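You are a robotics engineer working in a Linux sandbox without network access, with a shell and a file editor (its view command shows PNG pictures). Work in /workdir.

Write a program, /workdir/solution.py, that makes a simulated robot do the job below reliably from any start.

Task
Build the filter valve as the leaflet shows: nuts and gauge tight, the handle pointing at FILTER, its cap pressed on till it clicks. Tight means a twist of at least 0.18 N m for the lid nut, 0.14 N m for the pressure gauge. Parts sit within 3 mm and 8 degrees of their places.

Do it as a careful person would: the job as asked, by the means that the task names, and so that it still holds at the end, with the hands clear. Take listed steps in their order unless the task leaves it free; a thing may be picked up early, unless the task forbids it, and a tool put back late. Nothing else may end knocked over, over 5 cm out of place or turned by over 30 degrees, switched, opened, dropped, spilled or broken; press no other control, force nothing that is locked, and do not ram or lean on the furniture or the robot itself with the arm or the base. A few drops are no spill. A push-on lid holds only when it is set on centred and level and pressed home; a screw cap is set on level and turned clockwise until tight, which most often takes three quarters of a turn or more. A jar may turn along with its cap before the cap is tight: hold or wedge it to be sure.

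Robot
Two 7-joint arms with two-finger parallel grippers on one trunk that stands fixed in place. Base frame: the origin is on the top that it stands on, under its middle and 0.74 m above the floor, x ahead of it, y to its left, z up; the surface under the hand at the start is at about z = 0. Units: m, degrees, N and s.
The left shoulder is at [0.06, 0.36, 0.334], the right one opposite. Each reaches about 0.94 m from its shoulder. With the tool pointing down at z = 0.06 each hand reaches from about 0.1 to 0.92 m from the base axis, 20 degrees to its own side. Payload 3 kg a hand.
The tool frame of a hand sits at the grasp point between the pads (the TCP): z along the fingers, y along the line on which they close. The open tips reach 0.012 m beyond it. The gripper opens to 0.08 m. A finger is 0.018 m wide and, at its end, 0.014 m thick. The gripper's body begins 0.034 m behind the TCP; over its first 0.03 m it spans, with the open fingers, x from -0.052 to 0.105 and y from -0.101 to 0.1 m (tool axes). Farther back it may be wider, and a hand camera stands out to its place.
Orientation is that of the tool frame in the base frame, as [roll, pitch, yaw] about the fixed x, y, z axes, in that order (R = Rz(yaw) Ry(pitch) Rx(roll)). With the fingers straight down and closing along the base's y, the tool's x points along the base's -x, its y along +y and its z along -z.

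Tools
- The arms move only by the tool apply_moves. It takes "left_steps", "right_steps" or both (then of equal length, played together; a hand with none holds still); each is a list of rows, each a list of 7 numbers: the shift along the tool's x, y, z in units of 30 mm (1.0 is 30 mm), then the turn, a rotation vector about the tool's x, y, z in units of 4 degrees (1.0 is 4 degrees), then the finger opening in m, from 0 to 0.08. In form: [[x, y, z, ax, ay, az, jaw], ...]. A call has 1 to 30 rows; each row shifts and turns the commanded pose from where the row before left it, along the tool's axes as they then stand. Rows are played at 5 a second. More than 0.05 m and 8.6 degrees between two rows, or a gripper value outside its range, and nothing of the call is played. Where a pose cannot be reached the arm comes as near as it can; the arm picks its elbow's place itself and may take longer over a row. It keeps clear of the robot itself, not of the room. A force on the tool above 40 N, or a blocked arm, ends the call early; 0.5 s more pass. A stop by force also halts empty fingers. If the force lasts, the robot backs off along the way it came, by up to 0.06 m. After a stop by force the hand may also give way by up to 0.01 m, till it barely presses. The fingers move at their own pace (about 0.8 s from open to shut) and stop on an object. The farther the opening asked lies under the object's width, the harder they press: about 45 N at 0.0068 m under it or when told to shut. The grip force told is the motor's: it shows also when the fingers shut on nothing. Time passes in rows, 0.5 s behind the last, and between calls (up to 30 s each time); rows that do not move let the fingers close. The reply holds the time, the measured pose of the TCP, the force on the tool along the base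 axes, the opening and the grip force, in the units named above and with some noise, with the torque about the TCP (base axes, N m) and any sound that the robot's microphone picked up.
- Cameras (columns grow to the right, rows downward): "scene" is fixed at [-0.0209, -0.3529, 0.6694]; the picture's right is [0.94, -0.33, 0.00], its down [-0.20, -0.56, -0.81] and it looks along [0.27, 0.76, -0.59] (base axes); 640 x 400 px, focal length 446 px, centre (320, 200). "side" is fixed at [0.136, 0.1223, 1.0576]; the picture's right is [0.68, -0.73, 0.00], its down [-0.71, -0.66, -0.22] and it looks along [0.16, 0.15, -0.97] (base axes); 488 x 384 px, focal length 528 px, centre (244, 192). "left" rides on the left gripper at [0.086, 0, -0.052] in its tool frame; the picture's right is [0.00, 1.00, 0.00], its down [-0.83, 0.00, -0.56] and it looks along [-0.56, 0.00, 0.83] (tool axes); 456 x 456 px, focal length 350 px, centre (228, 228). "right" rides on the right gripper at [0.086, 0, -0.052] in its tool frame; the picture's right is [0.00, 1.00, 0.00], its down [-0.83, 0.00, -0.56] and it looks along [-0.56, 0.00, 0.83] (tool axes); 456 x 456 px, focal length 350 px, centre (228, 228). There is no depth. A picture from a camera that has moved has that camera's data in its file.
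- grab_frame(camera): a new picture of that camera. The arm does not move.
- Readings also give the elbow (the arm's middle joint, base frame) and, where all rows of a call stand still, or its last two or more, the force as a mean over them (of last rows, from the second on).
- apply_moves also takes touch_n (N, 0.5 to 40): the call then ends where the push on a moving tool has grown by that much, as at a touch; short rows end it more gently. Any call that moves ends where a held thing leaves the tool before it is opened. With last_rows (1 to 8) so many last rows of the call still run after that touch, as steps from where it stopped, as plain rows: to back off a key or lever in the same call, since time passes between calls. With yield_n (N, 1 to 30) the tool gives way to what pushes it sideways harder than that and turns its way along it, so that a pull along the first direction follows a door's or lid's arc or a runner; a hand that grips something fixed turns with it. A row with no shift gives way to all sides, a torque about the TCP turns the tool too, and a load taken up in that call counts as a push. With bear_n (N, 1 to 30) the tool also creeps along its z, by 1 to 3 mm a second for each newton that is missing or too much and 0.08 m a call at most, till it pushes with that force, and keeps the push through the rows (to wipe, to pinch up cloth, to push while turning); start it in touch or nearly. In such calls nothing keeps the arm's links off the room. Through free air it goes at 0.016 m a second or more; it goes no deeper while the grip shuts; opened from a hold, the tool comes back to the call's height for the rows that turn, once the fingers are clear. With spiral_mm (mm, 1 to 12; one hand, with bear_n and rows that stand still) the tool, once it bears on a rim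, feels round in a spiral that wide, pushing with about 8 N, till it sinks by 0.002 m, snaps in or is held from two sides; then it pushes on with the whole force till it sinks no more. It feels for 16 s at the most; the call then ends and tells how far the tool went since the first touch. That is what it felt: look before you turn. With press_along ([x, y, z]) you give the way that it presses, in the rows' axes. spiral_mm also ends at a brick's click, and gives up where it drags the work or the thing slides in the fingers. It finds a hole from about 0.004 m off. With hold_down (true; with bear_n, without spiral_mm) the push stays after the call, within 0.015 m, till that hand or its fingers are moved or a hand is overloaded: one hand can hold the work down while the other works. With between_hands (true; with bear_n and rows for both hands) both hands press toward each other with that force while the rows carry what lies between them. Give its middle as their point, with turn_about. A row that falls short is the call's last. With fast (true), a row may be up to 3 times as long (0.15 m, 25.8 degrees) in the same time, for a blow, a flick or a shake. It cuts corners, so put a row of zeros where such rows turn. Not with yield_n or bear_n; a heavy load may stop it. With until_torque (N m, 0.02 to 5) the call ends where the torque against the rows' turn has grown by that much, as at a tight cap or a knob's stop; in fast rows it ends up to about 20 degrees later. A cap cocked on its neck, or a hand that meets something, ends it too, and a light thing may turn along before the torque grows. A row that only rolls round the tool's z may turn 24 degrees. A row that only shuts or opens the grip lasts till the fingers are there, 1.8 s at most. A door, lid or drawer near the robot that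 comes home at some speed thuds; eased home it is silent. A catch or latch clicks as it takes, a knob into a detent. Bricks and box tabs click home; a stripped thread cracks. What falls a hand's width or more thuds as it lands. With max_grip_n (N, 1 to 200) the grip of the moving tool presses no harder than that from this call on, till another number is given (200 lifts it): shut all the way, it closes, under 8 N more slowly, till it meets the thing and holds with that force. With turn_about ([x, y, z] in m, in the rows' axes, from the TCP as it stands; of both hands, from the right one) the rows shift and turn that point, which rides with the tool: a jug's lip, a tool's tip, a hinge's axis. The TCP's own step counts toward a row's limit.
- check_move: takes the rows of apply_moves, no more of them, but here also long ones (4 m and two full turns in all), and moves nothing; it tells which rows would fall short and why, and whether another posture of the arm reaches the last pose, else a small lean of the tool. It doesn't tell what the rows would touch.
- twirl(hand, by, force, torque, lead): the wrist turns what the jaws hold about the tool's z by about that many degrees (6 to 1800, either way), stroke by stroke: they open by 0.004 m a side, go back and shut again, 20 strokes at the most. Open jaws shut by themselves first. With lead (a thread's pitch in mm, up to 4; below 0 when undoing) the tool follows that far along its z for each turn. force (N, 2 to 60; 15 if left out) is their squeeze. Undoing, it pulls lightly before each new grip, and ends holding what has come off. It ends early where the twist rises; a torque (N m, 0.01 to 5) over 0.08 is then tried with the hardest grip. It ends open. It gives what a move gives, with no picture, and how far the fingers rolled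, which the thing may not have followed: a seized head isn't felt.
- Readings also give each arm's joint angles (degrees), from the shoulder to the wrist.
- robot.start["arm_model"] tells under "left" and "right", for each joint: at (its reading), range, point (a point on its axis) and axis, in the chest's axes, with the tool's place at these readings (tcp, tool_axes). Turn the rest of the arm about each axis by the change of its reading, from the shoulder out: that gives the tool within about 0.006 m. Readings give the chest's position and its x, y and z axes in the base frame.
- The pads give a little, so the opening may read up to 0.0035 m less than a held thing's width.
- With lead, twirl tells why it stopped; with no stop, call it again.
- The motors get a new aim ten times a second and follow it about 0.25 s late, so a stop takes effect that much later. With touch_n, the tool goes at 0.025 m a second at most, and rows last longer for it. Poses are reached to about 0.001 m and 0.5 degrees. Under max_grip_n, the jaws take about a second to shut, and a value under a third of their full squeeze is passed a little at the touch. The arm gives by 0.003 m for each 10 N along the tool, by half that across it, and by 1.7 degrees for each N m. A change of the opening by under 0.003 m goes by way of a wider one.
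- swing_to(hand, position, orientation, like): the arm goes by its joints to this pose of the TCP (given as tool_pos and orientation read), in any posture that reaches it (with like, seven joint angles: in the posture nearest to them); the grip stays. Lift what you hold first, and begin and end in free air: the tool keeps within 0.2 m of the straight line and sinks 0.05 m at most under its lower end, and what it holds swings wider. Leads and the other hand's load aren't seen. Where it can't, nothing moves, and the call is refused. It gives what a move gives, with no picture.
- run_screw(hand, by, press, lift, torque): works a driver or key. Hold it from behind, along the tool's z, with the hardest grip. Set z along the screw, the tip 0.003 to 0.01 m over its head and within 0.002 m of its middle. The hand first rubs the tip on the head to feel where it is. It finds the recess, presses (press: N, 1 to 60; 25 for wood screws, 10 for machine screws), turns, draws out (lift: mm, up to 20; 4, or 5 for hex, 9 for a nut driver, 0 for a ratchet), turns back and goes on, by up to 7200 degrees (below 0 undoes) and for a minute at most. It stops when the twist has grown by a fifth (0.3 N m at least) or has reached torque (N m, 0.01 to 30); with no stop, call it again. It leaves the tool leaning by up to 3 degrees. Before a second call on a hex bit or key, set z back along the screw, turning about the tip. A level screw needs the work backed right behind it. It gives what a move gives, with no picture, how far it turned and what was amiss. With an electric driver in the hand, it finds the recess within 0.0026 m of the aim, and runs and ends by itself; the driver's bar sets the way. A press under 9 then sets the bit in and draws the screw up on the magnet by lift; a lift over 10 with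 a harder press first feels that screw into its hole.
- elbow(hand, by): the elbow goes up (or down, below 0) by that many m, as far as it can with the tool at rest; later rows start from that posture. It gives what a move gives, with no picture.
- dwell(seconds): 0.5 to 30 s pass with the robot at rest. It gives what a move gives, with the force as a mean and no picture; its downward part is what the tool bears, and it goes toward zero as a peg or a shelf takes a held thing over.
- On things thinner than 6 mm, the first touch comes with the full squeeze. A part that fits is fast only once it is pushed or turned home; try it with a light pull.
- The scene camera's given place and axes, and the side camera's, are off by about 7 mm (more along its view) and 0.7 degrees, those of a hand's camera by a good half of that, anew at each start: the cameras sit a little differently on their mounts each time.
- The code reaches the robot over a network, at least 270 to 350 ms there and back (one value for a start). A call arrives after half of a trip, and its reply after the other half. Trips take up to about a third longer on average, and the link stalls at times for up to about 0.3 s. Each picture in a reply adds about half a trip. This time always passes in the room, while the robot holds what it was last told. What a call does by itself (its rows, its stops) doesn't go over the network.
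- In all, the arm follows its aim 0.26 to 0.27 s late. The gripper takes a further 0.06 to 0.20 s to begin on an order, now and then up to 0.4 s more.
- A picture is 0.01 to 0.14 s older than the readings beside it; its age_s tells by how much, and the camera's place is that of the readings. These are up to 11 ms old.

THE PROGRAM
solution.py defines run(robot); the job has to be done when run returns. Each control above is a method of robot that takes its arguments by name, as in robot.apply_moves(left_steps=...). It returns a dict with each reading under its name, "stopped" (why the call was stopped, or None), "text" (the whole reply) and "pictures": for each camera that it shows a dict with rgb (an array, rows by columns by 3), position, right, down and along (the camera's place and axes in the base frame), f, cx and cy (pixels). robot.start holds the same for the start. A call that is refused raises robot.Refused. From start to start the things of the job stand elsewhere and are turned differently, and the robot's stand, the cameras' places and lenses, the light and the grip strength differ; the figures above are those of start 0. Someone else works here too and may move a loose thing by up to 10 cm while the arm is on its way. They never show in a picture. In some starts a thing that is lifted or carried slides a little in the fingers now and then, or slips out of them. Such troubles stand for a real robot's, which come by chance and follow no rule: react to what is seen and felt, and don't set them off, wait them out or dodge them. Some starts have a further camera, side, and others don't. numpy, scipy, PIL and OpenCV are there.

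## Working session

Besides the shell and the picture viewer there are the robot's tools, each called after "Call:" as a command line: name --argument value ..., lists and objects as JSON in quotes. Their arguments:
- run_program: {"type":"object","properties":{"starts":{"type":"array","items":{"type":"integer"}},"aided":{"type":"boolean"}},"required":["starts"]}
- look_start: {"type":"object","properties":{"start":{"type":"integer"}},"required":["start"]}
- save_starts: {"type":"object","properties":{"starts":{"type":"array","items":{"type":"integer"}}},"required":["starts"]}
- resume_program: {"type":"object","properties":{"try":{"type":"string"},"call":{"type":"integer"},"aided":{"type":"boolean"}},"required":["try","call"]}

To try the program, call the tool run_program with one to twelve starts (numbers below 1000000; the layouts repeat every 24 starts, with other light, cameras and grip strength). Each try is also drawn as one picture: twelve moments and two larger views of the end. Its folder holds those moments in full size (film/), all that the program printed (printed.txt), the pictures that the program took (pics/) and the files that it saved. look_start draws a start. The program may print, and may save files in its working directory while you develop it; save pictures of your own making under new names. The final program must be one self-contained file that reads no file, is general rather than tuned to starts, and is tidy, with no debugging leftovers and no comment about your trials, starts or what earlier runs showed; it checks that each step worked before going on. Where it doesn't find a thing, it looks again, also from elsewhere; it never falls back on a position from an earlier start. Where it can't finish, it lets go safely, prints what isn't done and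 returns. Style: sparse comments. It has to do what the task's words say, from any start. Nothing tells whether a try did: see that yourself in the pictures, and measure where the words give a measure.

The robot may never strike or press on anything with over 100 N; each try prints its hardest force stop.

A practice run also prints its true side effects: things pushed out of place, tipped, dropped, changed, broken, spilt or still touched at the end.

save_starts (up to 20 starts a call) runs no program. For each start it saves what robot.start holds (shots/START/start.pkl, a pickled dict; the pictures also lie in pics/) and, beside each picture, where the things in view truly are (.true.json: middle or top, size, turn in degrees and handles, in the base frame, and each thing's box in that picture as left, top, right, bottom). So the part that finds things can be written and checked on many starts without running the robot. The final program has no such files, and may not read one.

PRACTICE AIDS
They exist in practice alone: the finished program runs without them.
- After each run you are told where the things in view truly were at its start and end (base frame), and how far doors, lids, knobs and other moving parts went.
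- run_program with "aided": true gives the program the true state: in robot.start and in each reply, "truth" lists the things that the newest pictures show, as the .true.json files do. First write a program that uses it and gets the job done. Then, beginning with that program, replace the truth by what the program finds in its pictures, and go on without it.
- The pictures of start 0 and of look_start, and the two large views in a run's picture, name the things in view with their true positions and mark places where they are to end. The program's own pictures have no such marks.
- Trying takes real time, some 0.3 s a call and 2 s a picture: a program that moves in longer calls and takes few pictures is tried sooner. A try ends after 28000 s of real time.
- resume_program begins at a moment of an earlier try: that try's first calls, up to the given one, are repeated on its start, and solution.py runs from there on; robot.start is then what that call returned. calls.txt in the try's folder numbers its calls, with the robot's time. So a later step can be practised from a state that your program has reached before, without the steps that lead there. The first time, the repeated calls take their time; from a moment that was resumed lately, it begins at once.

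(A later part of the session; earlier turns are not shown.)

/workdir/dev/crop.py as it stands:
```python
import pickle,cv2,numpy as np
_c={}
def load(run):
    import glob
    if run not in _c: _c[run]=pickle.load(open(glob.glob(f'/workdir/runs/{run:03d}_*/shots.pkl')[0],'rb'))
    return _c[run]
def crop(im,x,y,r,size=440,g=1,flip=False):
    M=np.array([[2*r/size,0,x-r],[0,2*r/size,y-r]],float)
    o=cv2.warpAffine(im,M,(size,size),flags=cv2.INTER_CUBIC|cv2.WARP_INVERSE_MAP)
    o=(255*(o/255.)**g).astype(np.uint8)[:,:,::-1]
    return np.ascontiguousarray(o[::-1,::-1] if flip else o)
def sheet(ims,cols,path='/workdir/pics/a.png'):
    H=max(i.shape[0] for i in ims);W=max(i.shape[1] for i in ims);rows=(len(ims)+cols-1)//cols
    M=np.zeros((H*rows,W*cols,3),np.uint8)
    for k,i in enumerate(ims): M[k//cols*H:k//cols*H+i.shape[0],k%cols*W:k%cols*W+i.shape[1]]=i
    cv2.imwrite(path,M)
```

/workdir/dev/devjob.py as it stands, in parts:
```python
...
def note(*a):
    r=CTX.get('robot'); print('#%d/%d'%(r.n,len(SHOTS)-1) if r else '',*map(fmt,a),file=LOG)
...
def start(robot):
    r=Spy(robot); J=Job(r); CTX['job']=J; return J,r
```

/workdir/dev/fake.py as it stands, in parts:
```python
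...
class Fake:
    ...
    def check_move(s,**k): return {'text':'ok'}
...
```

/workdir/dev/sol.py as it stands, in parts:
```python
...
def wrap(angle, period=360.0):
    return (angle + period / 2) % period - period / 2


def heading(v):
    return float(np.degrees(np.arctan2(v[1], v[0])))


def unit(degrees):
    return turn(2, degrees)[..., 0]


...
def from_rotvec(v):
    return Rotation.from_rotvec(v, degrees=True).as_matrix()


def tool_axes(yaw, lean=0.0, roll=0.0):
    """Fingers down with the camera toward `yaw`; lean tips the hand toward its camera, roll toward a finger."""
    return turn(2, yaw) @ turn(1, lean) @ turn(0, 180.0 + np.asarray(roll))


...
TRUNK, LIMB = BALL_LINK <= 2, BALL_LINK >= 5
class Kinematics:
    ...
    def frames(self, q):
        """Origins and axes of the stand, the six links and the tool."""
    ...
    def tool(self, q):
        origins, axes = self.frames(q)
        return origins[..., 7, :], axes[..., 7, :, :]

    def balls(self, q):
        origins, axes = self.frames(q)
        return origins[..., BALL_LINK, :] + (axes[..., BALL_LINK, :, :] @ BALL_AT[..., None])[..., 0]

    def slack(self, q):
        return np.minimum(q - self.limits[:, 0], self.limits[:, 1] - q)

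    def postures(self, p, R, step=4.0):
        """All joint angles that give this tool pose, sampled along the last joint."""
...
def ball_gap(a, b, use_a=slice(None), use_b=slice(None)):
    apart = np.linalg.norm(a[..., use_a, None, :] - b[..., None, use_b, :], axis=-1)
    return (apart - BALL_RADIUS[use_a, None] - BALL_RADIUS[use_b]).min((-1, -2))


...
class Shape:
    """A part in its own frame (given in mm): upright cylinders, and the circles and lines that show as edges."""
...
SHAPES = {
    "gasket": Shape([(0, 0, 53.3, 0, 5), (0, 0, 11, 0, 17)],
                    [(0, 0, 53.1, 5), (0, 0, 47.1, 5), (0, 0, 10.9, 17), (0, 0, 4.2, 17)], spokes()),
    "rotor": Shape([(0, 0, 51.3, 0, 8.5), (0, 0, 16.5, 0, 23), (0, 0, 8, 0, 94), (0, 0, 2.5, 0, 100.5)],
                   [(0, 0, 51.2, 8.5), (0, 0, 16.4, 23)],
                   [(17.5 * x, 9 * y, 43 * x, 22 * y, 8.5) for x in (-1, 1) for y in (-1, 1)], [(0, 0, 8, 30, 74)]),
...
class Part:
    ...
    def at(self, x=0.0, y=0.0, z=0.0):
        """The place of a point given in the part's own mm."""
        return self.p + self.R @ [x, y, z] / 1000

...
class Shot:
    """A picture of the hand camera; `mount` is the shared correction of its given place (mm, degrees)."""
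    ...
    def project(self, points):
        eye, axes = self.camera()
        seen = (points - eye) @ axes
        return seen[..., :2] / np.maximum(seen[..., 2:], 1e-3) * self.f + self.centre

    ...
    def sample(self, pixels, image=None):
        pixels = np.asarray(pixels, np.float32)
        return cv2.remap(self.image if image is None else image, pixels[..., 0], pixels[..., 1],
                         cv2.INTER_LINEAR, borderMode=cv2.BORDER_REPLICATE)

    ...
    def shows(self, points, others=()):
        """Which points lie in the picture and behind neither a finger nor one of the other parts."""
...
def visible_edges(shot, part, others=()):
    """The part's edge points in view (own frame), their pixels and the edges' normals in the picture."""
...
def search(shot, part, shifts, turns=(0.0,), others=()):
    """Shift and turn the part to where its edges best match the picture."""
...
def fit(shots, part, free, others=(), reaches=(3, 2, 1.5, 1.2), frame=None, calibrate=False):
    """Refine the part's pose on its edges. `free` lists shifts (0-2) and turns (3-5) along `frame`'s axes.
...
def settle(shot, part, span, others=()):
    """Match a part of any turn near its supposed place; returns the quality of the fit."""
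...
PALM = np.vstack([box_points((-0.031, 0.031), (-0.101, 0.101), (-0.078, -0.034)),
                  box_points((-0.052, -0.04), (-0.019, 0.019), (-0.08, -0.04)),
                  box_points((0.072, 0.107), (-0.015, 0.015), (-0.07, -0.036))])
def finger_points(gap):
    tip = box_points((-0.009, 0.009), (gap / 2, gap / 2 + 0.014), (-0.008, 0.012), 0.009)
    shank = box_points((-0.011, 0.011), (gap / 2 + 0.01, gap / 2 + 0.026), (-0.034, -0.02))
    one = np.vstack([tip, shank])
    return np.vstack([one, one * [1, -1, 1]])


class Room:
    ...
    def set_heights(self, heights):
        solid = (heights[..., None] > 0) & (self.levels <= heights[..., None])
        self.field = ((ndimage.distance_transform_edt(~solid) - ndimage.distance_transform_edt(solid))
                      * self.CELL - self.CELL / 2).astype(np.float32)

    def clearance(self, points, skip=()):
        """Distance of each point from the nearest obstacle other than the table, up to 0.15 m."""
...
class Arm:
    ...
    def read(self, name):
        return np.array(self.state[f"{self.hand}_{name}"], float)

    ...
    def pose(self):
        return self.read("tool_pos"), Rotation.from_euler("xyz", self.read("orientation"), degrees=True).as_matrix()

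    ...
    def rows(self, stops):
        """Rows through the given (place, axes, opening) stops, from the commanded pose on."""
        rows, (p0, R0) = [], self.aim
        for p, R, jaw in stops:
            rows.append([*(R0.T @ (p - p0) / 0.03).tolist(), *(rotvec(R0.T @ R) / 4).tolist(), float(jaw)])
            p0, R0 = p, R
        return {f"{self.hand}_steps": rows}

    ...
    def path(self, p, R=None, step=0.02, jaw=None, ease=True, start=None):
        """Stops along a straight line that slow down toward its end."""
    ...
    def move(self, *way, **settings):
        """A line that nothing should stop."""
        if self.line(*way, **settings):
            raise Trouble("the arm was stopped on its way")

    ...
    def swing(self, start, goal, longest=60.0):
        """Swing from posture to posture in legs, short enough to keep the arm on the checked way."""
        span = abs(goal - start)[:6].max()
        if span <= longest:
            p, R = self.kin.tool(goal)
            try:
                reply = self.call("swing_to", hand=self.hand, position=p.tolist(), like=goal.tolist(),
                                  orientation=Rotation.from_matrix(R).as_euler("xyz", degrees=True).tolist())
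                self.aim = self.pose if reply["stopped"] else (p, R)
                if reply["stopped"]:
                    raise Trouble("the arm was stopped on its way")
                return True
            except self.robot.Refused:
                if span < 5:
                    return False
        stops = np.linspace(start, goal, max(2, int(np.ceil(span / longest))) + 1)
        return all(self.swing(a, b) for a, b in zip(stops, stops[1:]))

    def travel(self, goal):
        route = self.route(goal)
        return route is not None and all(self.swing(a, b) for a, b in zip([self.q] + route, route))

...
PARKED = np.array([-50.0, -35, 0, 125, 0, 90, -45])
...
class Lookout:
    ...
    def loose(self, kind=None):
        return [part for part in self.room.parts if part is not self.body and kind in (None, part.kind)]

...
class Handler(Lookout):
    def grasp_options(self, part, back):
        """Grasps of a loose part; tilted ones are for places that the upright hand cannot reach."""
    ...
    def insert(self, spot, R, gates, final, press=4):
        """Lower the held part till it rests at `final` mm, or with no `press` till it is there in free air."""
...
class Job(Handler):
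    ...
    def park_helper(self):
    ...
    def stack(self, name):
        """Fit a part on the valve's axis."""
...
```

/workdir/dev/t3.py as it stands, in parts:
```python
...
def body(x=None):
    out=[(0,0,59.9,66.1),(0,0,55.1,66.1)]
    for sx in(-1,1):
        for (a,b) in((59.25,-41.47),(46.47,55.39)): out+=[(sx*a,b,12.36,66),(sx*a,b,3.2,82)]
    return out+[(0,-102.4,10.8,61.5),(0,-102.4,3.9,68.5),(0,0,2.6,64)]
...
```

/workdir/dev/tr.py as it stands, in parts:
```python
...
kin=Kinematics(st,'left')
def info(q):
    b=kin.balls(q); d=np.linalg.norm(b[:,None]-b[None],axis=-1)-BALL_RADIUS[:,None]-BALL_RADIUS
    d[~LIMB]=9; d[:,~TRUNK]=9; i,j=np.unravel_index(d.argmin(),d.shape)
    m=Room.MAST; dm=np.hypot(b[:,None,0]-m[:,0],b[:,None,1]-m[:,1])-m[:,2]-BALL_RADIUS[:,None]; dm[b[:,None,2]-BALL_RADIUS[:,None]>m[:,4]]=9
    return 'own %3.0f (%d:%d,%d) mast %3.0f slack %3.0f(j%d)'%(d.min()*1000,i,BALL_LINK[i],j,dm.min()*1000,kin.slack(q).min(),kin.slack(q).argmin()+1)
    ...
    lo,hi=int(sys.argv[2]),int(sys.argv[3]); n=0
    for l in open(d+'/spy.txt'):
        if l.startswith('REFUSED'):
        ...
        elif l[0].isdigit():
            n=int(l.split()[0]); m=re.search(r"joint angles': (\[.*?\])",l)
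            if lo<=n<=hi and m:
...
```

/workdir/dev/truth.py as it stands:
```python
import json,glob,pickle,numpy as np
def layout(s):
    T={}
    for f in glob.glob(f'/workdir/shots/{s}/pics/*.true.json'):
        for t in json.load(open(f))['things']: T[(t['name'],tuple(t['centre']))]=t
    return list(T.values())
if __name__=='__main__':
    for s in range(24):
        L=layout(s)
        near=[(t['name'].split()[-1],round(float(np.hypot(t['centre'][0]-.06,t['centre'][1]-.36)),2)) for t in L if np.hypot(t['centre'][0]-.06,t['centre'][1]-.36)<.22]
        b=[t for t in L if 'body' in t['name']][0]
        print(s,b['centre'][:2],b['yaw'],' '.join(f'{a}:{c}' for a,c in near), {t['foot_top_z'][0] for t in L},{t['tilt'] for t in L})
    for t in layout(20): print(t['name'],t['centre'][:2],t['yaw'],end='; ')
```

```bash
cd /workdir/dev; python - <<'E'
from tr import *
np.set_printoptions(precision=3)
q=np.array([83,-53,-86,164,-75,56,33.]); print(kin.frames(q)[0]); print(kin.tool(q)[1])
q=np.array([81,-45,-79,164,-67,50,28.]); print(kin.frames(q)[0])
kr=Kinematics(st,'right'); print(kr.frames(PARKED)[0])
E
cd /workdir; cat > solution.py <<'E'
import sys; sys.path.insert(0,'/workdir/dev')
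from devjob import *
import re
def run(robot):
    J,r=start(robot); arm=J.arm
    for a in (J.arm,J.helper):
        p=a.aim[0]; a.move([min(p[0],.5),p[1],max(p[2],.36)],step=.04,ease=False)
    J.park_helper()
    J.room.set_heights(np.zeros(J.room.grid.shape[:2]))
    out=[]
    base=arm.kin.shoulder*[1,1,0]
    for az in (0,-70,80):
      for sgn in (-1,1):
        p=base+.27*unit(az)+[0,0,.2]
        Q=np.vstack([arm.kin.postures(p,R) for R in tool_axes(np.arange(0,360,10))])
        goal=np.array([0,3,-25,164,-151,-18,-45.])*[1,1,-sgn,1,-sgn,1,1]; goal[0]=az*arm.kin.sign[0]
        q=Q[(abs(Q-goal).sum(1)+50*(arm.kin.slack(Q).min(1)<6)).argmin()]
        note('go',az,sgn,q,arm.travel(q),arm.q)
        R0=arm.aim[1]; y0=heading(R0[:,0])
        for dy in range(-150,151,30):
            for z in (.015,.075):
                for tilt in (0,15,30):
                    R=from_rotvec(tilt*unit(az+90))@tool_axes(y0+dy)
                    a=base+.25*unit(az)+[0,0,z]; b=base+.05*unit(az)+[0,0,z]
                    t=robot.check_move(**arm.rows([(a,R,.05),(b,R,.05)]))['text']
                    out.append((az,sgn,arm.q,a,b,R,t))
        pickle.dump(out,open('oracle.pkl','wb'))
E
```

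```text
[[0.06  0.36  0.334]
 [0.06  0.36  0.334]
 [0.06  0.36  0.334]
 [0.06  0.36  0.334]
 [0.111 0.617 0.529]
 [0.329 0.357 0.331]
 [0.329 0.357 0.331]
 [0.369 0.28  0.123]]
[[-0.859  0.512  0.003]
 [ 0.512  0.859  0.007]
 [ 0.001  0.007 -1.   ]]
[[0.06  0.36  0.334]
 [0.06  0.36  0.334]
 [0.06  0.36  0.334]
 [0.06  0.36  0.334]
 [0.107 0.582 0.569]
 [0.329 0.344 0.349]
 [0.329 0.344 0.349]
 [0.375 0.269 0.142]]
[[ 0.06  -0.36   0.334]
 [ 0.06  -0.36   0.334]
 [ 0.06  -0.36   0.334]
 [ 0.06  -0.36   0.334]
 [-0.013 -0.273  0.64 ]
 [ 0.234 -0.567  0.723]
 [ 0.234 -0.567  0.723]
 [ 0.29  -0.634  0.516]]
```

Call:
run_program --starts '[2]'

```text
start 2: the program ran to its end; ended at 164 s after 413 calls; force stops 0; side effects: none; picture: runs/023_start2/film.png
truly, at the start (base frame, m): filter valve body middle [0.356, 0.275, 0.041], turned -87.0 degrees; spider gasket middle [0.275, 0.095, 0.009], turned -70.0 degrees; valve rotor middle [0.246, -0.128, 0.05], turned -40.0 degrees; spring seat middle [0.523, 0.288, 0.004], turned -11.0 degrees; spring seat middle [0.313, 0.444, 0.004], turned -168.0 degrees; valve spring middle [0.063, 0.123, 0.01], turned -32.0 degrees; valve lid middle [0.431, -0.203, 0.028], turned -7.0 degrees; thrust collar middle [0.141, 0.134, 0.004], turned -83.0 degrees; valve handle middle [0.517, 0.152, 0.009], turned -172.0 degrees; lid nut middle [0.377, 0.129, 0.008], turned 109.0 degrees; lid nut middle [0.485, 0.032, 0.008], turned -89.0 degrees; lid nut middle [0.391, 0.074, 0.008], turned -77.0 degrees; lid nut middle [0.479, -0.034, 0.008], turned 83.0 degrees; stem cap middle [0.169, 0.307, 0.006], turned -151.0 degrees; pressure gauge middle [0.404, 0.495, 0.015], turned 173.0 degrees; carton of filter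 cartridges middle [0.655, 0.51, 0.06], turned -87.0 degrees
truly, at the end (base frame, m): filter valve body middle [0.356, 0.275, 0.041], turned -87.0 degrees; spider gasket middle [0.275, 0.095, 0.009], turned -70.0 degrees; valve rotor middle [0.246, -0.128, 0.05], turned -40.0 degrees; spring seat middle [0.523, 0.288, 0.004], turned -11.0 degrees; spring seat middle [0.313, 0.444, 0.004], turned -168.0 degrees; valve spring middle [0.063, 0.123, 0.01], turned -32.0 degrees; valve lid middle [0.431, -0.203, 0.028], turned -7.0 degrees; thrust collar middle [0.141, 0.134, 0.004], turned -83.0 degrees; valve handle middle [0.517, 0.152, 0.009], turned -172.0 degrees; lid nut middle [0.377, 0.129, 0.008], turned 109.0 degrees; lid nut middle [0.485, 0.032, 0.008], turned -89.0 degrees; lid nut middle [0.391, 0.074, 0.008], turned -77.0 degrees; lid nut middle [0.479, -0.034, 0.008], turned 83.0 degrees; stem cap middle [0.169, 0.307, 0.006], turned -151.0 degrees; pressure gauge middle [0.404, 0.495, 0.015], turned 173.0 degrees
```

```bash
cd /workdir/dev; cat ../runs/023_start2/log.txt; cat > to.py <<'E'
from tr import *
import collections
O=pickle.load(open('/workdir/runs/023_start2/oracle.pkl','rb'))
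c=collections.Counter(re.sub(r'-?[\d.]+','#',o[-1])[:230] for o in O)
for k,v in c.most_common(12): print(v,k)
E
python to.py
```

```text
#6/-1 go 0 -1 [36.4 -52.0 -47.9 174.0 -44.7 56.1 -39.0] True [38.0 -53.5 -49.8 173.9 -46.7 57.6 -37.7]
#8/-1 go 0 1 [-36.4 -52.0 47.9 174.0 44.7 56.1 -51.0] True [-38.1 -53.4 49.7 173.8 46.6 57.6 -52.6]
#11/-1 go -70 -1 [106.4 -52.0 -47.9 174.0 -44.7 56.1 -39.0] True [108.2 -53.4 -50.1 173.7 -46.8 57.5 -37.7]
#13/-1 go -70 1 [33.6 -52.0 47.9 174.0 44.7 56.1 -51.0] True [31.9 -53.4 50.2 173.7 46.7 57.5 -52.2]
#15/-1 go 80 -1 [-43.6 -52.0 -47.9 174.0 -44.7 56.1 -39.0] True [-42.0 -53.3 -49.9 173.7 -46.4 57.6 -37.7]
#17/-1 go 80 1 [-116.4 -52.0 47.9 174.0 44.7 56.1 -51.0] True [-117.9 -53.4 49.5 173.8 46.5 57.5 -52.5]
184 left hand would fall short: row # (row #: the arm would meet the robot's body; short by # m and # degrees; no clear posture reaches the last pose from here)
113 left hand would fall short: row #, # (row #: the arm would meet the robot's body; short by # m and # degrees; no clear posture reaches the last pose from here)
53 left hand would fall short: row # (row #: joint # at its end (# is at the shoulder); short by # m and # degrees; no clear posture reaches the last pose from here)
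21 left hand would fall short: row # (row #: joint #, # at its end (# is at the shoulder); short by # m and # degrees; no clear posture reaches the last pose from here)
21 left hand would fall short: row #, # (row #: joint # at its end (# is at the shoulder); short by # m and # degrees; no clear posture reaches the last pose from here)
2 left hand would fall short: row #, # (row #: joint #, # at its end (# is at the shoulder); short by # m and # degrees; no clear posture reaches the last pose from here)
2 left hand would fall short: row #, # (row #: joint #, #, # at its end (# is at the shoulder); short by # m and # degrees; no clear posture reaches the last pose from here)
```

```bash
cd /workdir/dev; cat > to.py <<'E'
from tr import *
O=pickle.load(open('/workdir/runs/023_start2/oracle.pkl','rb'))
base=kin.shoulder*[1,1,0]
rows=[]
for az,sgn,q,a,b,R,t in O:
    m=re.search(r"row 2 \(row 2: the arm would meet the robot's body; short by ([\d.]+) m and ([\d.]+)",t)
    if not m: continue
    s=float(m.group(1)); p=b+s*unit(az)
    Q=kin.postures(p,R)
    if not len(Q): rows.append((az,a[2],round(np.degrees(np.arccos(-R[2,2]))),round(wrap(heading(R[:,0])-az)),round(1000*(.05+s)),float(m.group(2)),'none')); continue
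    B=kin.balls(Q); g=ball_gap(B,B,LIMB,TRUNK); k=g.argmax()
    rows.append((az,a[2],round(np.degrees(np.arccos(-R[2,2]))),round(wrap(heading(R[:,0])-az)),round(1000*(.05+s)),float(m.group(2)),round(g.min()*1000),info(Q[k])))
for r in sorted(rows,key=lambda r:(r[0],r[2],r[1],r[3]))[:70]: print(*r)
E
python to.py
```

```text
-70 0.015 0 -170 214 0.0 -33 own  40 (24:7,0) mast  56 slack   2(j4)
-70 0.015 0 -140 174 0.0 -12 own  34 (24:7,0) mast  70 slack  10(j4)
-70 0.015 0 -110 203 0.0 -33 own  40 (33:7,0) mast  63 slack   6(j1)
-70 0.015 0 -80 206 0.0 -33 own  37 (33:7,0) mast  63 slack  13(j4)
-70 0.015 0 -50 183 0.0 -22 own  39 (33:7,0) mast  58 slack  11(j4)
-70 0.015 0 70 201 0.0 -34 own  38 (27:7,0) mast  64 slack  12(j4)
-70 0.015 0 100 206 0.0 -33 own  37 (27:7,0) mast  97 slack   2(j4)
-70 0.015 0 130 175 0.0 -17 own  32 (27:7,0) mast  72 slack   8(j4)
-70 0.015 0 160 208 0.0 -31 own  41 (24:7,0) mast  38 slack   8(j5)
-70 0.015 15 -170 193 0.0 -13 own  40 (24:7,1) mast  52 slack   3(j4)
-70 0.015 15 -159 186 0.0 -27 own  40 (24:7,1) mast  50 slack   1(j4)
-70 0.015 15 -109 187 0.0 -34 own  44 (33:7,1) mast  33 slack   4(j6)
-70 0.015 15 -100 191 0.0 -24 own  43 (33:7,1) mast   6 slack  13(j6)
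-70 0.015 15 71 187 0.0 -34 own  44 (27:7,1) mast  61 slack   7(j3)
-70 0.015 15 100 190 0.0 -25 own  42 (27:7,1) mast  95 slack   3(j4)
-70 0.015 15 159 188 0.0 -26 own  42 (24:7,1) mast  31 slack   7(j6)
-70 0.075 15 -159 231 0.0 -14 own  90 (24:7,1) mast  26 slack   1(j6)
-70 0.075 15 -129 233 0.0 -13 own 111 (33:7,1) mast  28 slack   1(j6)
-70 0.075 15 -100 235 0.0 -11 own  93 (33:7,1) mast  64 slack   0(j6)
-70 0.075 15 -41 250 0.0 3 own  80 (20:6,5) mast  29 slack   8(j4)
-70 0.075 15 -10 240 0.0 45 own 140 (16:5,9) mast  36 slack   1(j5)
-70 0.075 15 21 250 0.0 3 own  80 (20:6,5) mast  16 slack   8(j4)
-70 0.075 15 51 246 0.0 -1 own 123 (27:7,1) mast  29 slack   0(j6)
-70 0.075 15 80 240 0.0 -6 own  98 (27:7,1) mast  28 slack   0(j6)
-70 0.075 15 109 231 0.0 -14 own  93 (27:7,1) mast  96 slack   1(j6)
-70 0.075 15 139 230 0.0 -15 own 109 (24:7,1) mast  92 slack   0(j6)
-70 0.075 15 170 230 0.0 -15 own  83 (24:7,3) mast  23 slack   1(j6)
-70 0.015 30 -168 165 0.0 2 own  34 (24:7,1) mast  57 slack   0(j4)
-70 0.015 30 -157 159 0.0 -3 own  35 (24:7,1) mast  55 slack   0(j4)
-70 0.015 30 -126 147 0.0 -12 own  43 (33:7,1) mast  -2 slack   3(j6)
-70 0.015 30 -107 167 0.0 3 own  45 (33:7,1) mast  62 slack   1(j4)
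-70 0.015 30 -99 172 0.0 7 own  46 (33:7,1) mast  71 slack   2(j4)
-70 0.015 30 -81 169 0.0 5 own  43 (33:7,1) mast  72 slack   1(j4)
-70 0.015 30 -44 198 0.0 28 own 100 (16:5,9) mast  39 slack  13(j4)
-70 0.015 30 -12 197 0.0 31 own  98 (16:5,9) mast  49 slack  13(j4)
-70 0.015 30 23 197 0.0 27 own  99 (16:5,9) mast  27 slack  13(j4)
-70 0.015 30 44 136 0.0 -20 own  44 (27:7,1) mast  33 slack   4(j6)
-70 0.015 30 54 197 0.0 28 own  91 (27:7,1) mast  34 slack  13(j4)
-70 0.015 30 73 169 0.0 5 own  47 (27:7,1) mast  61 slack   1(j4)
-70 0.015 30 81 196 0.0 27 own  69 (27:7,1) mast  65 slack   5(j4)
-70 0.015 30 99 176 0.0 10 own  50 (27:7,1) mast  86 slack   2(j4)
-70 0.015 30 107 196 0.0 27 own  74 (27:7,1) mast  76 slack   6(j4)
-70 0.015 30 126 144 0.0 -14 own  40 (27:7,1) mast  44 slack   2(j6)
-70 0.015 30 136 196 0.0 27 own  91 (24:7,1) mast  76 slack  13(j4)
-70 0.015 30 157 160 0.0 -2 own  36 (24:7,1) mast  91 slack   5(j1)
-70 0.015 30 168 165 0.0 2 own  34 (24:7,1) mast  76 slack   0(j4)
-70 0.075 30 -157 174 0.0 -10 own  55 (24:7,3) mast  58 slack   6(j4)
-70 0.075 30 -126 172 0.0 -12 own  71 (20:6,7) mast  44 slack   1(j2)
-70 0.075 30 -107 164 0.0 -19 own  49 (33:7,3) mast  63 slack   2(j7)
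-70 0.075 30 -99 174 0.0 -10 own  48 (20:6,7) mast  70 slack   2(j7)
-70 0.075 30 -81 165 0.0 -18 own  45 (33:7,3) mast  75 slack   2(j7)
-70 0.075 30 -44 212 0.0 24 own  98 (16:5,9) mast  33 slack  13(j4)
-70 0.075 30 -12 174 0.0 -9 own  73 (20:6,5) mast  80 slack   2(j2)
-70 0.075 30 23 210 0.0 22 own  97 (16:5,9) mast  31 slack  12(j4)
-70 0.075 30 54 203 0.0 16 own  92 (27:7,4) mast  32 slack   7(j2)
-70 0.075 30 73 164 0.0 -19 own  49 (27:7,3) mast  63 slack   4(j4)
-70 0.075 30 81 177 0.0 -8 own  57 (27:7,3) mast  69 slack   6(j4)
-70 0.075 30 99 168 0.0 -16 own  48 (27:7,3) mast  97 slack   3(j4)
-70 0.075 30 107 172 0.0 -12 own  57 (27:7,3) mast 102 slack   4(j4)
-70 0.075 30 136 173 0.0 -11 own  68 (20:6,7) mast 100 slack   6(j4)
-70 0.075 30 168 174 0.0 -10 own  49 (24:7,3) mast  84 slack   4(j4)
0 0.015 15 -170 189 0.0 -15 own  36 (24:7,1) mast 216 slack   1(j5)
0 0.015 15 -159 186 0.0 -27 own  40 (24:7,1) mast 241 slack   2(j4)
0 0.015 15 -109 183 0.0 -37 own  40 (33:7,1) mast 232 slack   6(j1)
0 0.015 15 -100 188 0.0 -26 own  40 (33:7,1) mast 223 slack   6(j6)
0 0.015 15 -80 189 0.0 -25 own  41 (33:7,1) mast 216 slack   3(j1)
0 0.015 15 71 183 0.0 -37 own  40 (27:7,1) mast 228 slack   0(j6)
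0 0.015 15 100 189 0.0 -25 own  41 (27:7,1) mast 220 slack   9(j6)
0 0.015 15 159 181 0.0 -29 own  35 (24:7,1) mast 241 slack   2(j4)
0 0.015 15 170 229 0.0 11 own  76 (24:7,1) mast 241 slack   0(j6)
```

```bash
cd /workdir/dev; cat > tr2.py <<'E'
from tr import *
def sig(q):
    o,a=kin.frames(q[None]); tcp=o[:,7]
    joint=np.stack([a[:,k+1,:,1 if k%2 else 2] for k in range(7)],1)
    J=np.concatenate([np.cross(joint,tcp[:,None]-o[:,1:]),.2*joint],2)[0]
    return np.linalg.svd(J)[1][-1]*1000
ref=[];acc=[]
for d in sorted(glob.glob('/workdir/runs/02[12]*')):
    try: L=open(d+'/spy.txt').read().split('\n')
    except Exception: continue
    last=None
    for l in L:
        if l.startswith('REFUSED') and '{' in l:
            k=eval(l[l.index('{'):]); q=np.array(k['like']); b=kin.balls(q)
            if k['hand']=='left' and ball_gap(b,b,LIMB,TRUNK)>.05: ref.append((round(sig(q)),tuple(q[:6].round()),round(abs(q-last).max()),round(kin.slack(q).min())))
        elif 'joint angles' in l:
            last=np.array(eval(re.search(r"joint angles': (\[.*?\])",l).group(1)))
            if 'swing_to' in l: acc.append(sig(last))
seen=set()
for r in sorted(ref):
    if r[1] not in seen: seen.add(r[1]); print(r[0],np.array(r[1]),r[2:])
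print(np.percentile(acc,[0,1,5,10,25,50,75]),len(acc))
E
python tr2.py
```

```text
7 [ 10.  -2. -29. 147. -91.  -7.] (44, 26)
11 [ 10.  -3. -28. 149. -90.  -4.] (43, 25)
12 [  36.   -4.  -59.  156. -131.    1.] (20, 18)
16 [-34.   0. -36. 136. -89.  -1.] (46, 32)
18 [-24.   7.  26. 148.  98.   1.] (49, 26)
22 [  50.  -15.  -29.  142. -103.    3.] (43, 32)
25 [-20.   1.  56. 131.  95.   4.] (45, 37)
43 [  40.  -19.  -71.  155. -111.   19.] (40, 19)
43 [115. -27. -77. 157. -96.  18.] (43, 17)
56 [  68.   23.  -60.  162. -154.  -25.] (3, 8)
57 [  62.   22.  -54.  161. -156.  -25.] (7, 8)
57 [  65.   23.  -58.  161. -153.  -26.] (4, 7)
57 [  66.   23.  -59.  161. -153.  -26.] (3, 7)
57 [  68.   23.  -59.  161. -155.  -26.] (4, 7)
58 [  66.   23.  -57.  161. -155.  -26.] (5, 7)
58 [  66.   23.  -56.  161. -156.  -26.] (5, 7)
58 [  66.   24.  -59.  161. -153.  -26.] (3, 7)
58 [  67.   23.  -58.  161. -155.  -26.] (4, 7)
89 [ 81. -41. -83. 165. -67.  45.] (74, 9)
99 [ 82. -49. -83. 164. -71.  53.] (33, 10)
101 [ 79. -78. -76. 170. -74.  81.] (20, 4)
101 [ 83. -53. -86. 164. -75.  56.] (8, 10)
101 [ 83. -51. -83. 164. -73.  54.] (6, 10)
104 [ 76. -75. -72. 170. -70.  79.] (9, 4)
[  3.   7.  14.  23.  46.  79. 109.] 491
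```

```bash
cd /workdir/dev; cat > tv.py <<'E'
import sys,glob,pickle,numpy as np
from sol import *
from crop import sheet
KIND={'filter valve body':'body','spider gasket':'gasket','valve rotor':'rotor','spring seat':'seat','valve spring':'spring','valve lid':'lid','thrust collar':'collar','valve handle':'handle','lid nut':'nut','stem cap':'cap','pressure gauge':'gauge'}
OFF={'body':9.5,'lid':-3.5,'handle':-27.75}
np.set_printoptions(precision=2,suppress=True,linewidth=200)
def shots(pat):
    for d in sorted(glob.glob('/workdir/runs/'+pat)):
        try: S=pickle.load(open(d+'/shots.pkl','rb'))
        except FileNotFoundError: continue
        for i,s in enumerate(S):
            s['id']=d.split('/')[-1]+':%d'%i
            yield s,Shot(s,(S[-1]['mount'] if S[-1].get('mount') is not None else np.zeros(6)).copy(),s.get('gap',.08))
def truth(s,kind):
    out=[]
    for t in s['truth'] or []:
        if KIND.get(t['name'])==kind:
            p=Part(kind,t['centre'],t['yaw']); p.p=p.at(0,OFF.get(kind,0),1000*t['foot_top_z'][0]); p.t=t; out.append(p)
    return out
def ortho(sh,part,z,half=55,n=440,norm=True):
    t=np.linspace(-half,half,n); g=np.stack(np.meshgrid(t,-t,[z]),-1)[:,:,0]
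    im=sh.sample(sh.project(part.p+g@part.R.T/1000),sh.rgb.astype(np.float32))
    if norm:
        lo,hi=np.percentile(im[n//5:-n//5,n//5:-n//5],[3,99.5]); im=(im-lo)/(hi-lo)*255
    return np.ascontiguousarray(im.clip(0,255).astype(np.uint8)[:,:,::-1])
def overlay(sh,part,size=440,others=(),pad=1.25,r=None):
    _,px,_=visible_edges(sh,part,others)
    c=(px.min(0)+px.max(0))/2; r=r or (px.max(0)-px.min(0)).max()/2*pad
    M=np.array([[2*r/size,0,c[0]-r],[0,2*r/size,c[1]-r]])
    o=np.ascontiguousarray(cv2.warpAffine((255*(sh.rgb/255.)**.8).astype(np.uint8),M,(size,size),flags=cv2.INTER_CUBIC|cv2.WARP_INVERSE_MAP)[:,:,::-1])
    for x,y in (px-c+r)*size/2/r: cv2.circle(o,(int(x*16),int(y*16)),14,(255,0,255),-1,cv2.LINE_AA,4)
    return o
E
cat > t20.py <<'E'
from tv import *
ims=[]
for s,sh in shots('022*'):
    if s['id'] in('022_start14:18','022_start14:19','022_start14:23','022_start2:18','022_start2:21','022_start5:16'):
        p=truth(s,'rotor')[0]; fit([sh],p,[0,1]); ims.append(ortho(sh,p,10))
        for x in range(-50,51,10):
            for y in range(-50,51,10): cv2.circle(ims[-1],(int(219.5+4*x),int(219.5+4*y)),1,(0,0,255),-1)
sheet(ims,3)
E
python t20.py
```

```text
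(no output)
```

View /workdir/pics/a.png

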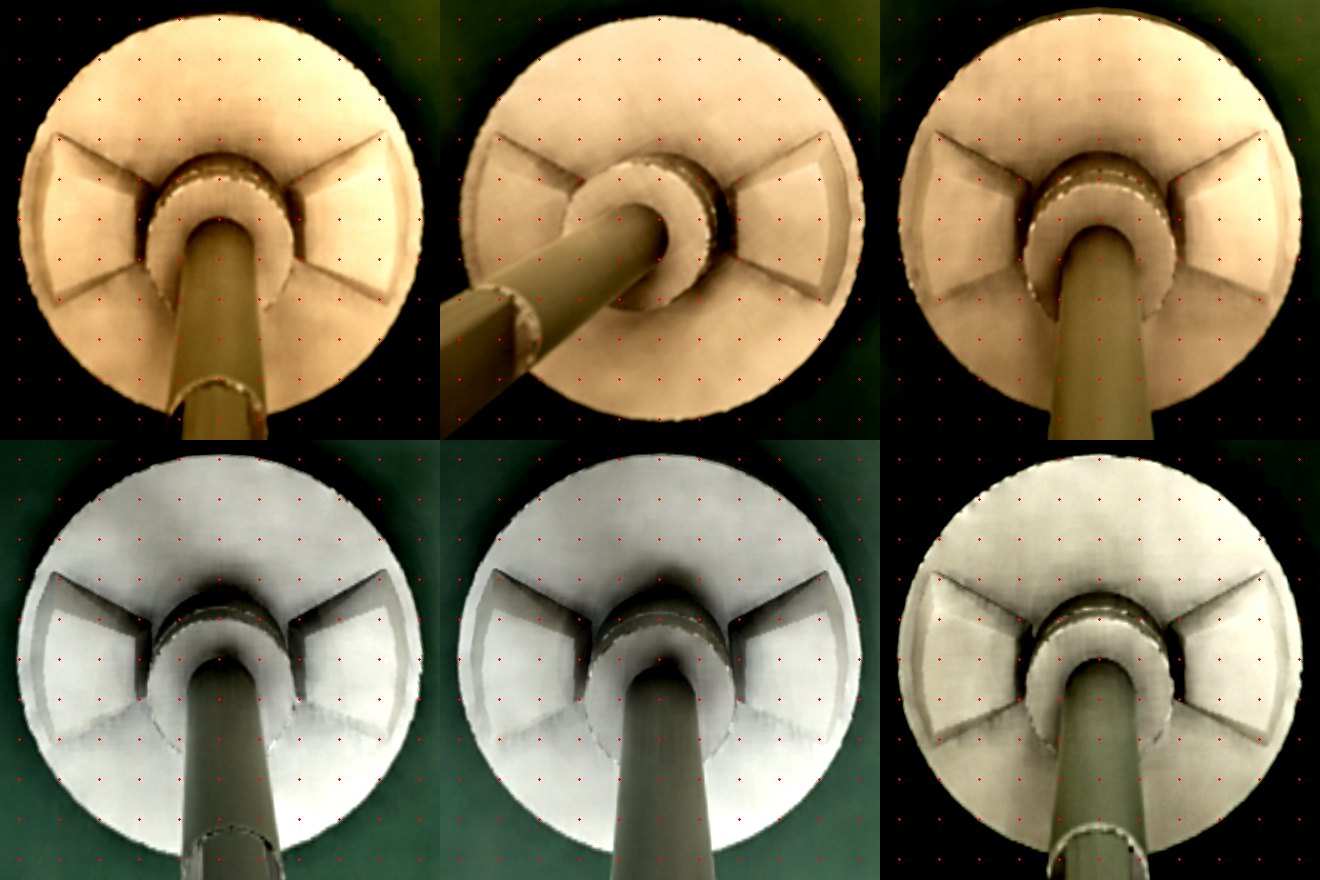

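```bash
cd /workdir/dev; cat > t21.py <<'E'
from tv import *
import sol
def rotor(extra):
    return Shape([(0, 0, 51.3, 0, 8.5), (0, 0, 16.5, 0, 23), (0, 0, 8, 0, 94), (0, 0, 2.5, 0, 100.5)],[(0, 0, 51.2, 8.5), (0, 0, 16.4, 23)],extra,[(0, 0, 8, 30, 74)])
def quad(L): return [(a*x,b*y,c*x,d*y,z) for a,b,c,d,z in L for x in(-1,1) for y in(-1,1)]
base=[(17.5,9,42,22.3,8.5)]; outer=[(42,22.3,47.5,0,8.5)]; top=[(21,7,41,17.5,16)]; topo=[(41,17.5,44.5,0,16)]; inner=[(21,0,21,7,16)]
V={'old':quad(base),'outer':quad(base+outer),'o+t':quad(base+outer+top),'all':quad(base+outer+top+topo+inner)}
D=[]
for s,sh in shots('02[12]*'):
    if s.get('held'): continue
    for t in truth(s,'rotor'):
        if t.p[2]<.01 and sh.shows(t.p+.05*unit(np.arange(0,360,30))).all(): D.append((s,sh,t))
print(len(D))
for k,L in V.items():
    SHAPES['rotor']=rotor(L); E=[]
    for s,sh,t in D:
        p=Part('rotor',t.p,13.); q=settle(sh,p,.006); E.append(wrap(p.yaw-t.yaw,180))
    E=np.array(E); print(k,(abs(E)>6).sum(),E.round().astype(int))
print([round(float(np.linalg.norm(sh.given[0]-t.p)),2) for s,sh,t in D])
ims=[]
for s,sh,t in D[-12::2]:
    p=Part('rotor',t.p,t.yaw); fit([sh],p,[0,1,5]); ims.append(overlay(sh,p))
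sheet(ims,3)
E
python t21.py
```

```text
25
old 5 [  0   0  -1   1 -46  56   0   1   1   0   0   0 -53   0 -53   1   1   0   0   0   1   1   0 -54   1]
outer 1 [  0   0  -1   1 -50   0   0   1   1   0   0   3   0   1   0   1   1   0   0   0   1   1   0   0   0]
o+t 1 [ -1  -1  -1   1 -51   0   0   0   0   1   2   1  -1   1   2   1   1   0   0   0   1   1   0  -1   0]
all 1 [  0   0  -1   1 -50   0   0   0   0   1  -1   1  -1   1   2   1   1   0   1   0   1   1   0   2   0]
[0.44, 0.46, 0.44, 0.45, 0.48, 0.46, 0.44, 0.43, 0.46, 0.44, 0.2, 0.2, 0.2, 0.2, 0.2, 0.46, 0.44, 0.28, 0.2, 0.2, 0.2, 0.47, 0.44, 0.2, 0.43]
```

View /workdir/pics/a.png

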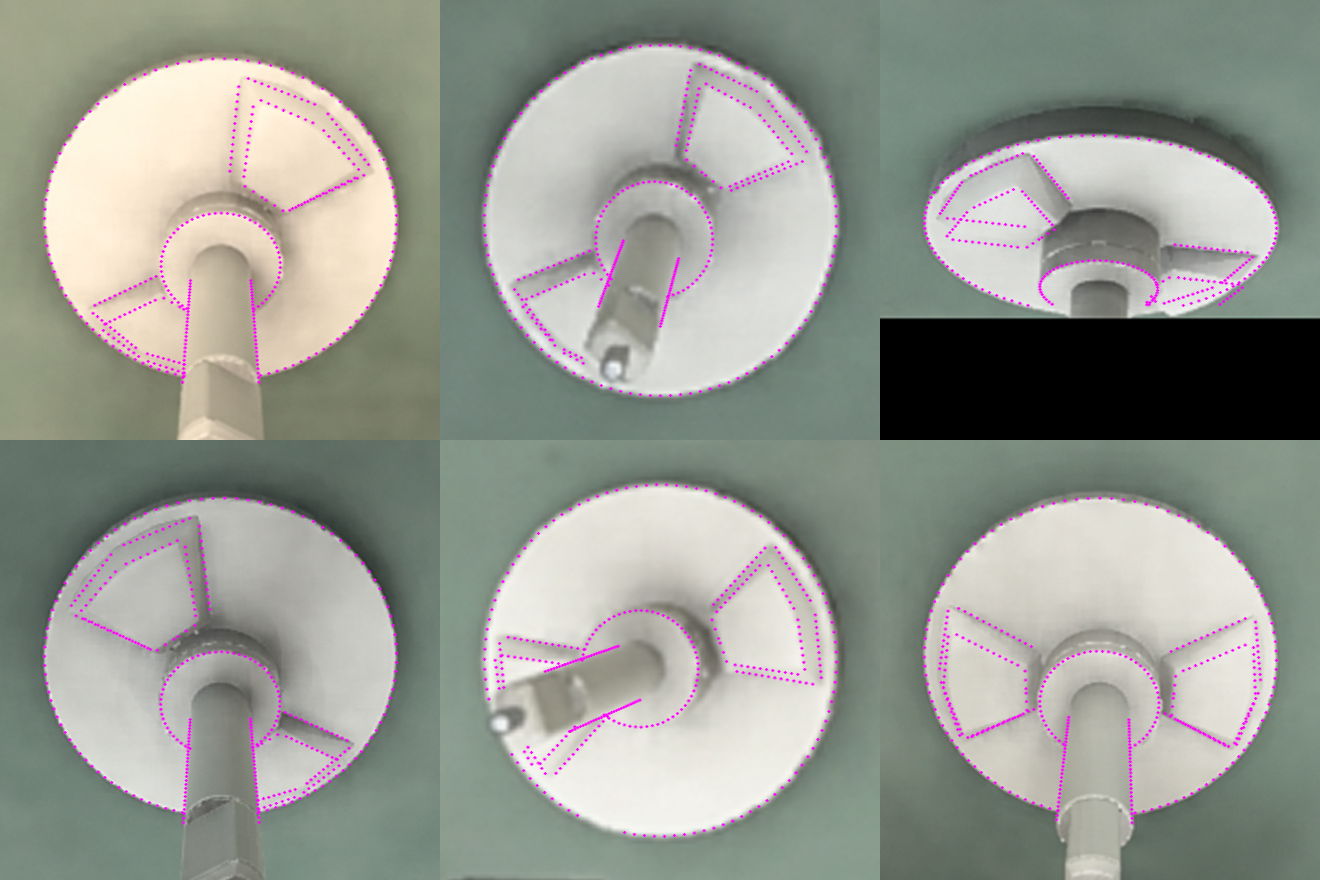

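```bash
cd /workdir/dev; cat fake.py; cat > t22.py <<'E'
from tv import *
import time
J,n,T,_=pickle.load(open('/workdir/runs/022_start14/ck_5.pkl','rb'))
part=J.loose('seat')[0]; print(part.p, J.body.p)
g=J.room.grid; H=np.zeros(g.shape[:2])
H=((J.room.field<0)*J.room.levels).max(2)
i,j=((part.p-J.room.LOW)/J.room.CELL).astype(int)[:2]
print((H[i-3:i+14,j-10:j+11]*1000).astype(int))
O=J.grasp_options(part,.06)
places, axes = (np.array([[pose[k] for pose in poses] for poses, _ in O]) for k in (0, 1))
hand=np.vstack([PALM,finger_points(.0466)]); pts=places[:,:,None]+hand@np.swapaxes(axes,-1,-2)
c=J.room.clearance(pts,[part]).min((1,2)); print((c.reshape(7,-1)*1000).round().astype(int))
E
python t22.py
```

```text
import pickle, numpy as np, time
from sol import *
import sol
from truth import layout
KIND={'filter valve body':'body','spider gasket':'gasket','valve rotor':'rotor','spring seat':'seat','valve spring':'spring','valve lid':'lid','thrust collar':'collar','valve handle':'handle','lid nut':'nut','stem cap':'cap','pressure gauge':'gauge'}
OFF={'body':9.5,'lid':-3.5,'handle':-27.75}
def true_parts(truth):
    out=[]
    for t in truth:
        if t['name'] in KIND:
            k=KIND[t['name']]; p=Part(k,t['centre'],t['yaw']); p.p=p.at(0,OFF.get(k,0)); p.t=t; out.append(p)
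    return out
class Fake:
    class Refused(Exception): pass
    def __init__(s,n):
        s.start=pickle.load(open(f'/workdir/shots/{n}/start.pkl','rb')); s.kin={h:Kinematics(s.start,h) for h in('left','right')}; s.swings=0
    def st(s,hand,q):
        p,R=s.kin[hand].tool(q)
        return {'stopped':None,f'{hand}_joint angles':list(q),f'{hand}_tool_pos':p,f'{hand}_orientation':Rotation.from_matrix(R).as_euler('xyz',degrees=True)}
    def swing_to(s,hand,position,orientation,like): s.swings+=1; return s.st(hand,np.array(like))
    def check_move(s,**k): return {'text':'ok'}
PARK=np.array([-50.0, -35, 0, 125, 0, 90, -45])
def true_heights(room,n):
    """leaflet and cartons follow the table's shift"""
    L=layout(n); X,Y=room.grid[...,0],room.grid[...,1]; H=np.zeros(X.shape)
    c=[t for t in L if t['name'] not in KIND and ('leaflet' in t['name'] or 'carton' in t['name'])]
    body=[t for t in L if 'body' in t['name']][0]
    if c:
        t=c[0]; off={'filter valve leaflet':(.008,.375),'carton of backwash hose':(0,-.05),'carton of filter cartridges':(0,.76)}[t['name']]
        dx,dy=t['centre'][0]-off[0],t['centre'][1]-off[1]
    else: dx,dy=.655,0 if body['centre'][1]>.45 else -.3
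    H=np.where(abs(Y-dy-.375)<.22,np.clip((X-dx+.09)*1.4,0,.27),0)
    for y,w in((-.05,.17),(.76,.145)): H=np.where((abs(Y-dy-y)<w)&(X>dx-.093),np.clip((X-dx+.09)*1.4,.125,.27),H)
    return H
[0.52 0.64 0.  ] [0.38 0.62 0.  ]
[[  0   0   0   0   0   0   0   0   0   0   0   0   0   0   0   0   0   0   0   0   0]
 [  0   0   0   0   0   0   0   0   0   0   0   0   0   0   0   0   0   0   0   0   0]
 [  0   0   0   0   0   0   0   0   0   0   0   0   0   0   0   0   0   0   0   0   0]
 [  0   0   0   0   0   0   0   0   0   0   0   0   0   0   0   0   0   0   0   0   0]
 [  0   0   0   0   0   0   0   0   0   0   0   0   0   0   0   0   0   0   0   0   0]
 [  0   0   0   0   0   0   0   0   0   0   0   0   0   0   0   0   0   0   0   0   0]
 [  0   0   0   0   0   0   0   0   0   0   0   0   0   0   0   0   0   0   0   0   0]
 [  0   0   0   0   0   0   0   0   0   0   0   0   0   0   0   0   0   0   0   0   0]
 [  0   0   0   0   0   0   0   0   0   0   0   0   0   0   0   0   0   0   0   0   0]
 [  0   0   0   0   0   0   0   0   0   0   0   0   0   0   0   0   0   0   0   0   0]
 [  8   8   8   8   8   8   8   8   8   8   8   8   8   8   0   0   0   0   0   0   0]
 [ 16  16  16  16  16  16  16  16  16  16  16  16  16  16   0   0   0   0   0   0   0]
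 [ 32  32  32  32  32  32  32  32  32  32  32  32  32  32   0   0   0   0   0   0   0]
 [ 40  40  40  40  40  40  40  40  40  40  40  40  40  40   0   0   0   0   0   0   0]
 [ 56  56  56  56  56  56  56  56  56  56  56  56  56  56   0   0   0   0   0   0   0]
 [ 64  64  64  64  64  64  64  64  64  64  64  64  64  64   8   8   8   0 120 120 120]
 [ 72  72  72  72  72  72  72  72  72  72  72  72  72  72  16  16  16 120 120 120 120]]
[[-29 -20  -2 -19 -27 -27 -26 -29 -19  -4 -10 -17 -17 -17 -14 -19 -27 -27 -26 -29 -19 -12 -24 -30]
 [ -7  -8  -3 -13 -21 -24 -27 -33 -19  -7  -8 -14  -1   0 -11 -25 -32 -28 -24 -24 -23 -10  -7  -8]
 [-42 -21 -22 -25 -32 -28 -24 -24 -23 -10 -10 -22 -35 -35 -17 -13 -21 -24 -27 -33 -19 -25 -36 -42]
 [-13 -13 -13 -13 -21 -29 -30 -37 -24 -12 -15 -14 -18  -3 -19 -31 -37 -29 -23 -22 -29 -16 -11 -10]
 [-50 -26 -37 -38 -37 -29 -23 -22 -29 -16 -11 -24 -38 -38 -19 -12 -21 -29 -30 -37 -24 -37 -50 -53]
 [-19 -20 -21 -13 -25 -32 -33 -41 -32 -20 -15 -29 -29 -17 -27 -37 -40 -28 -25 -27 -33 -21 -18 -14]
 [-55 -38 -53 -53 -45 -28 -25 -27 -33 -21 -18 -25 -46 -45 -19 -11 -25 -32 -33 -41 -32 -43 -57 -61]]
```

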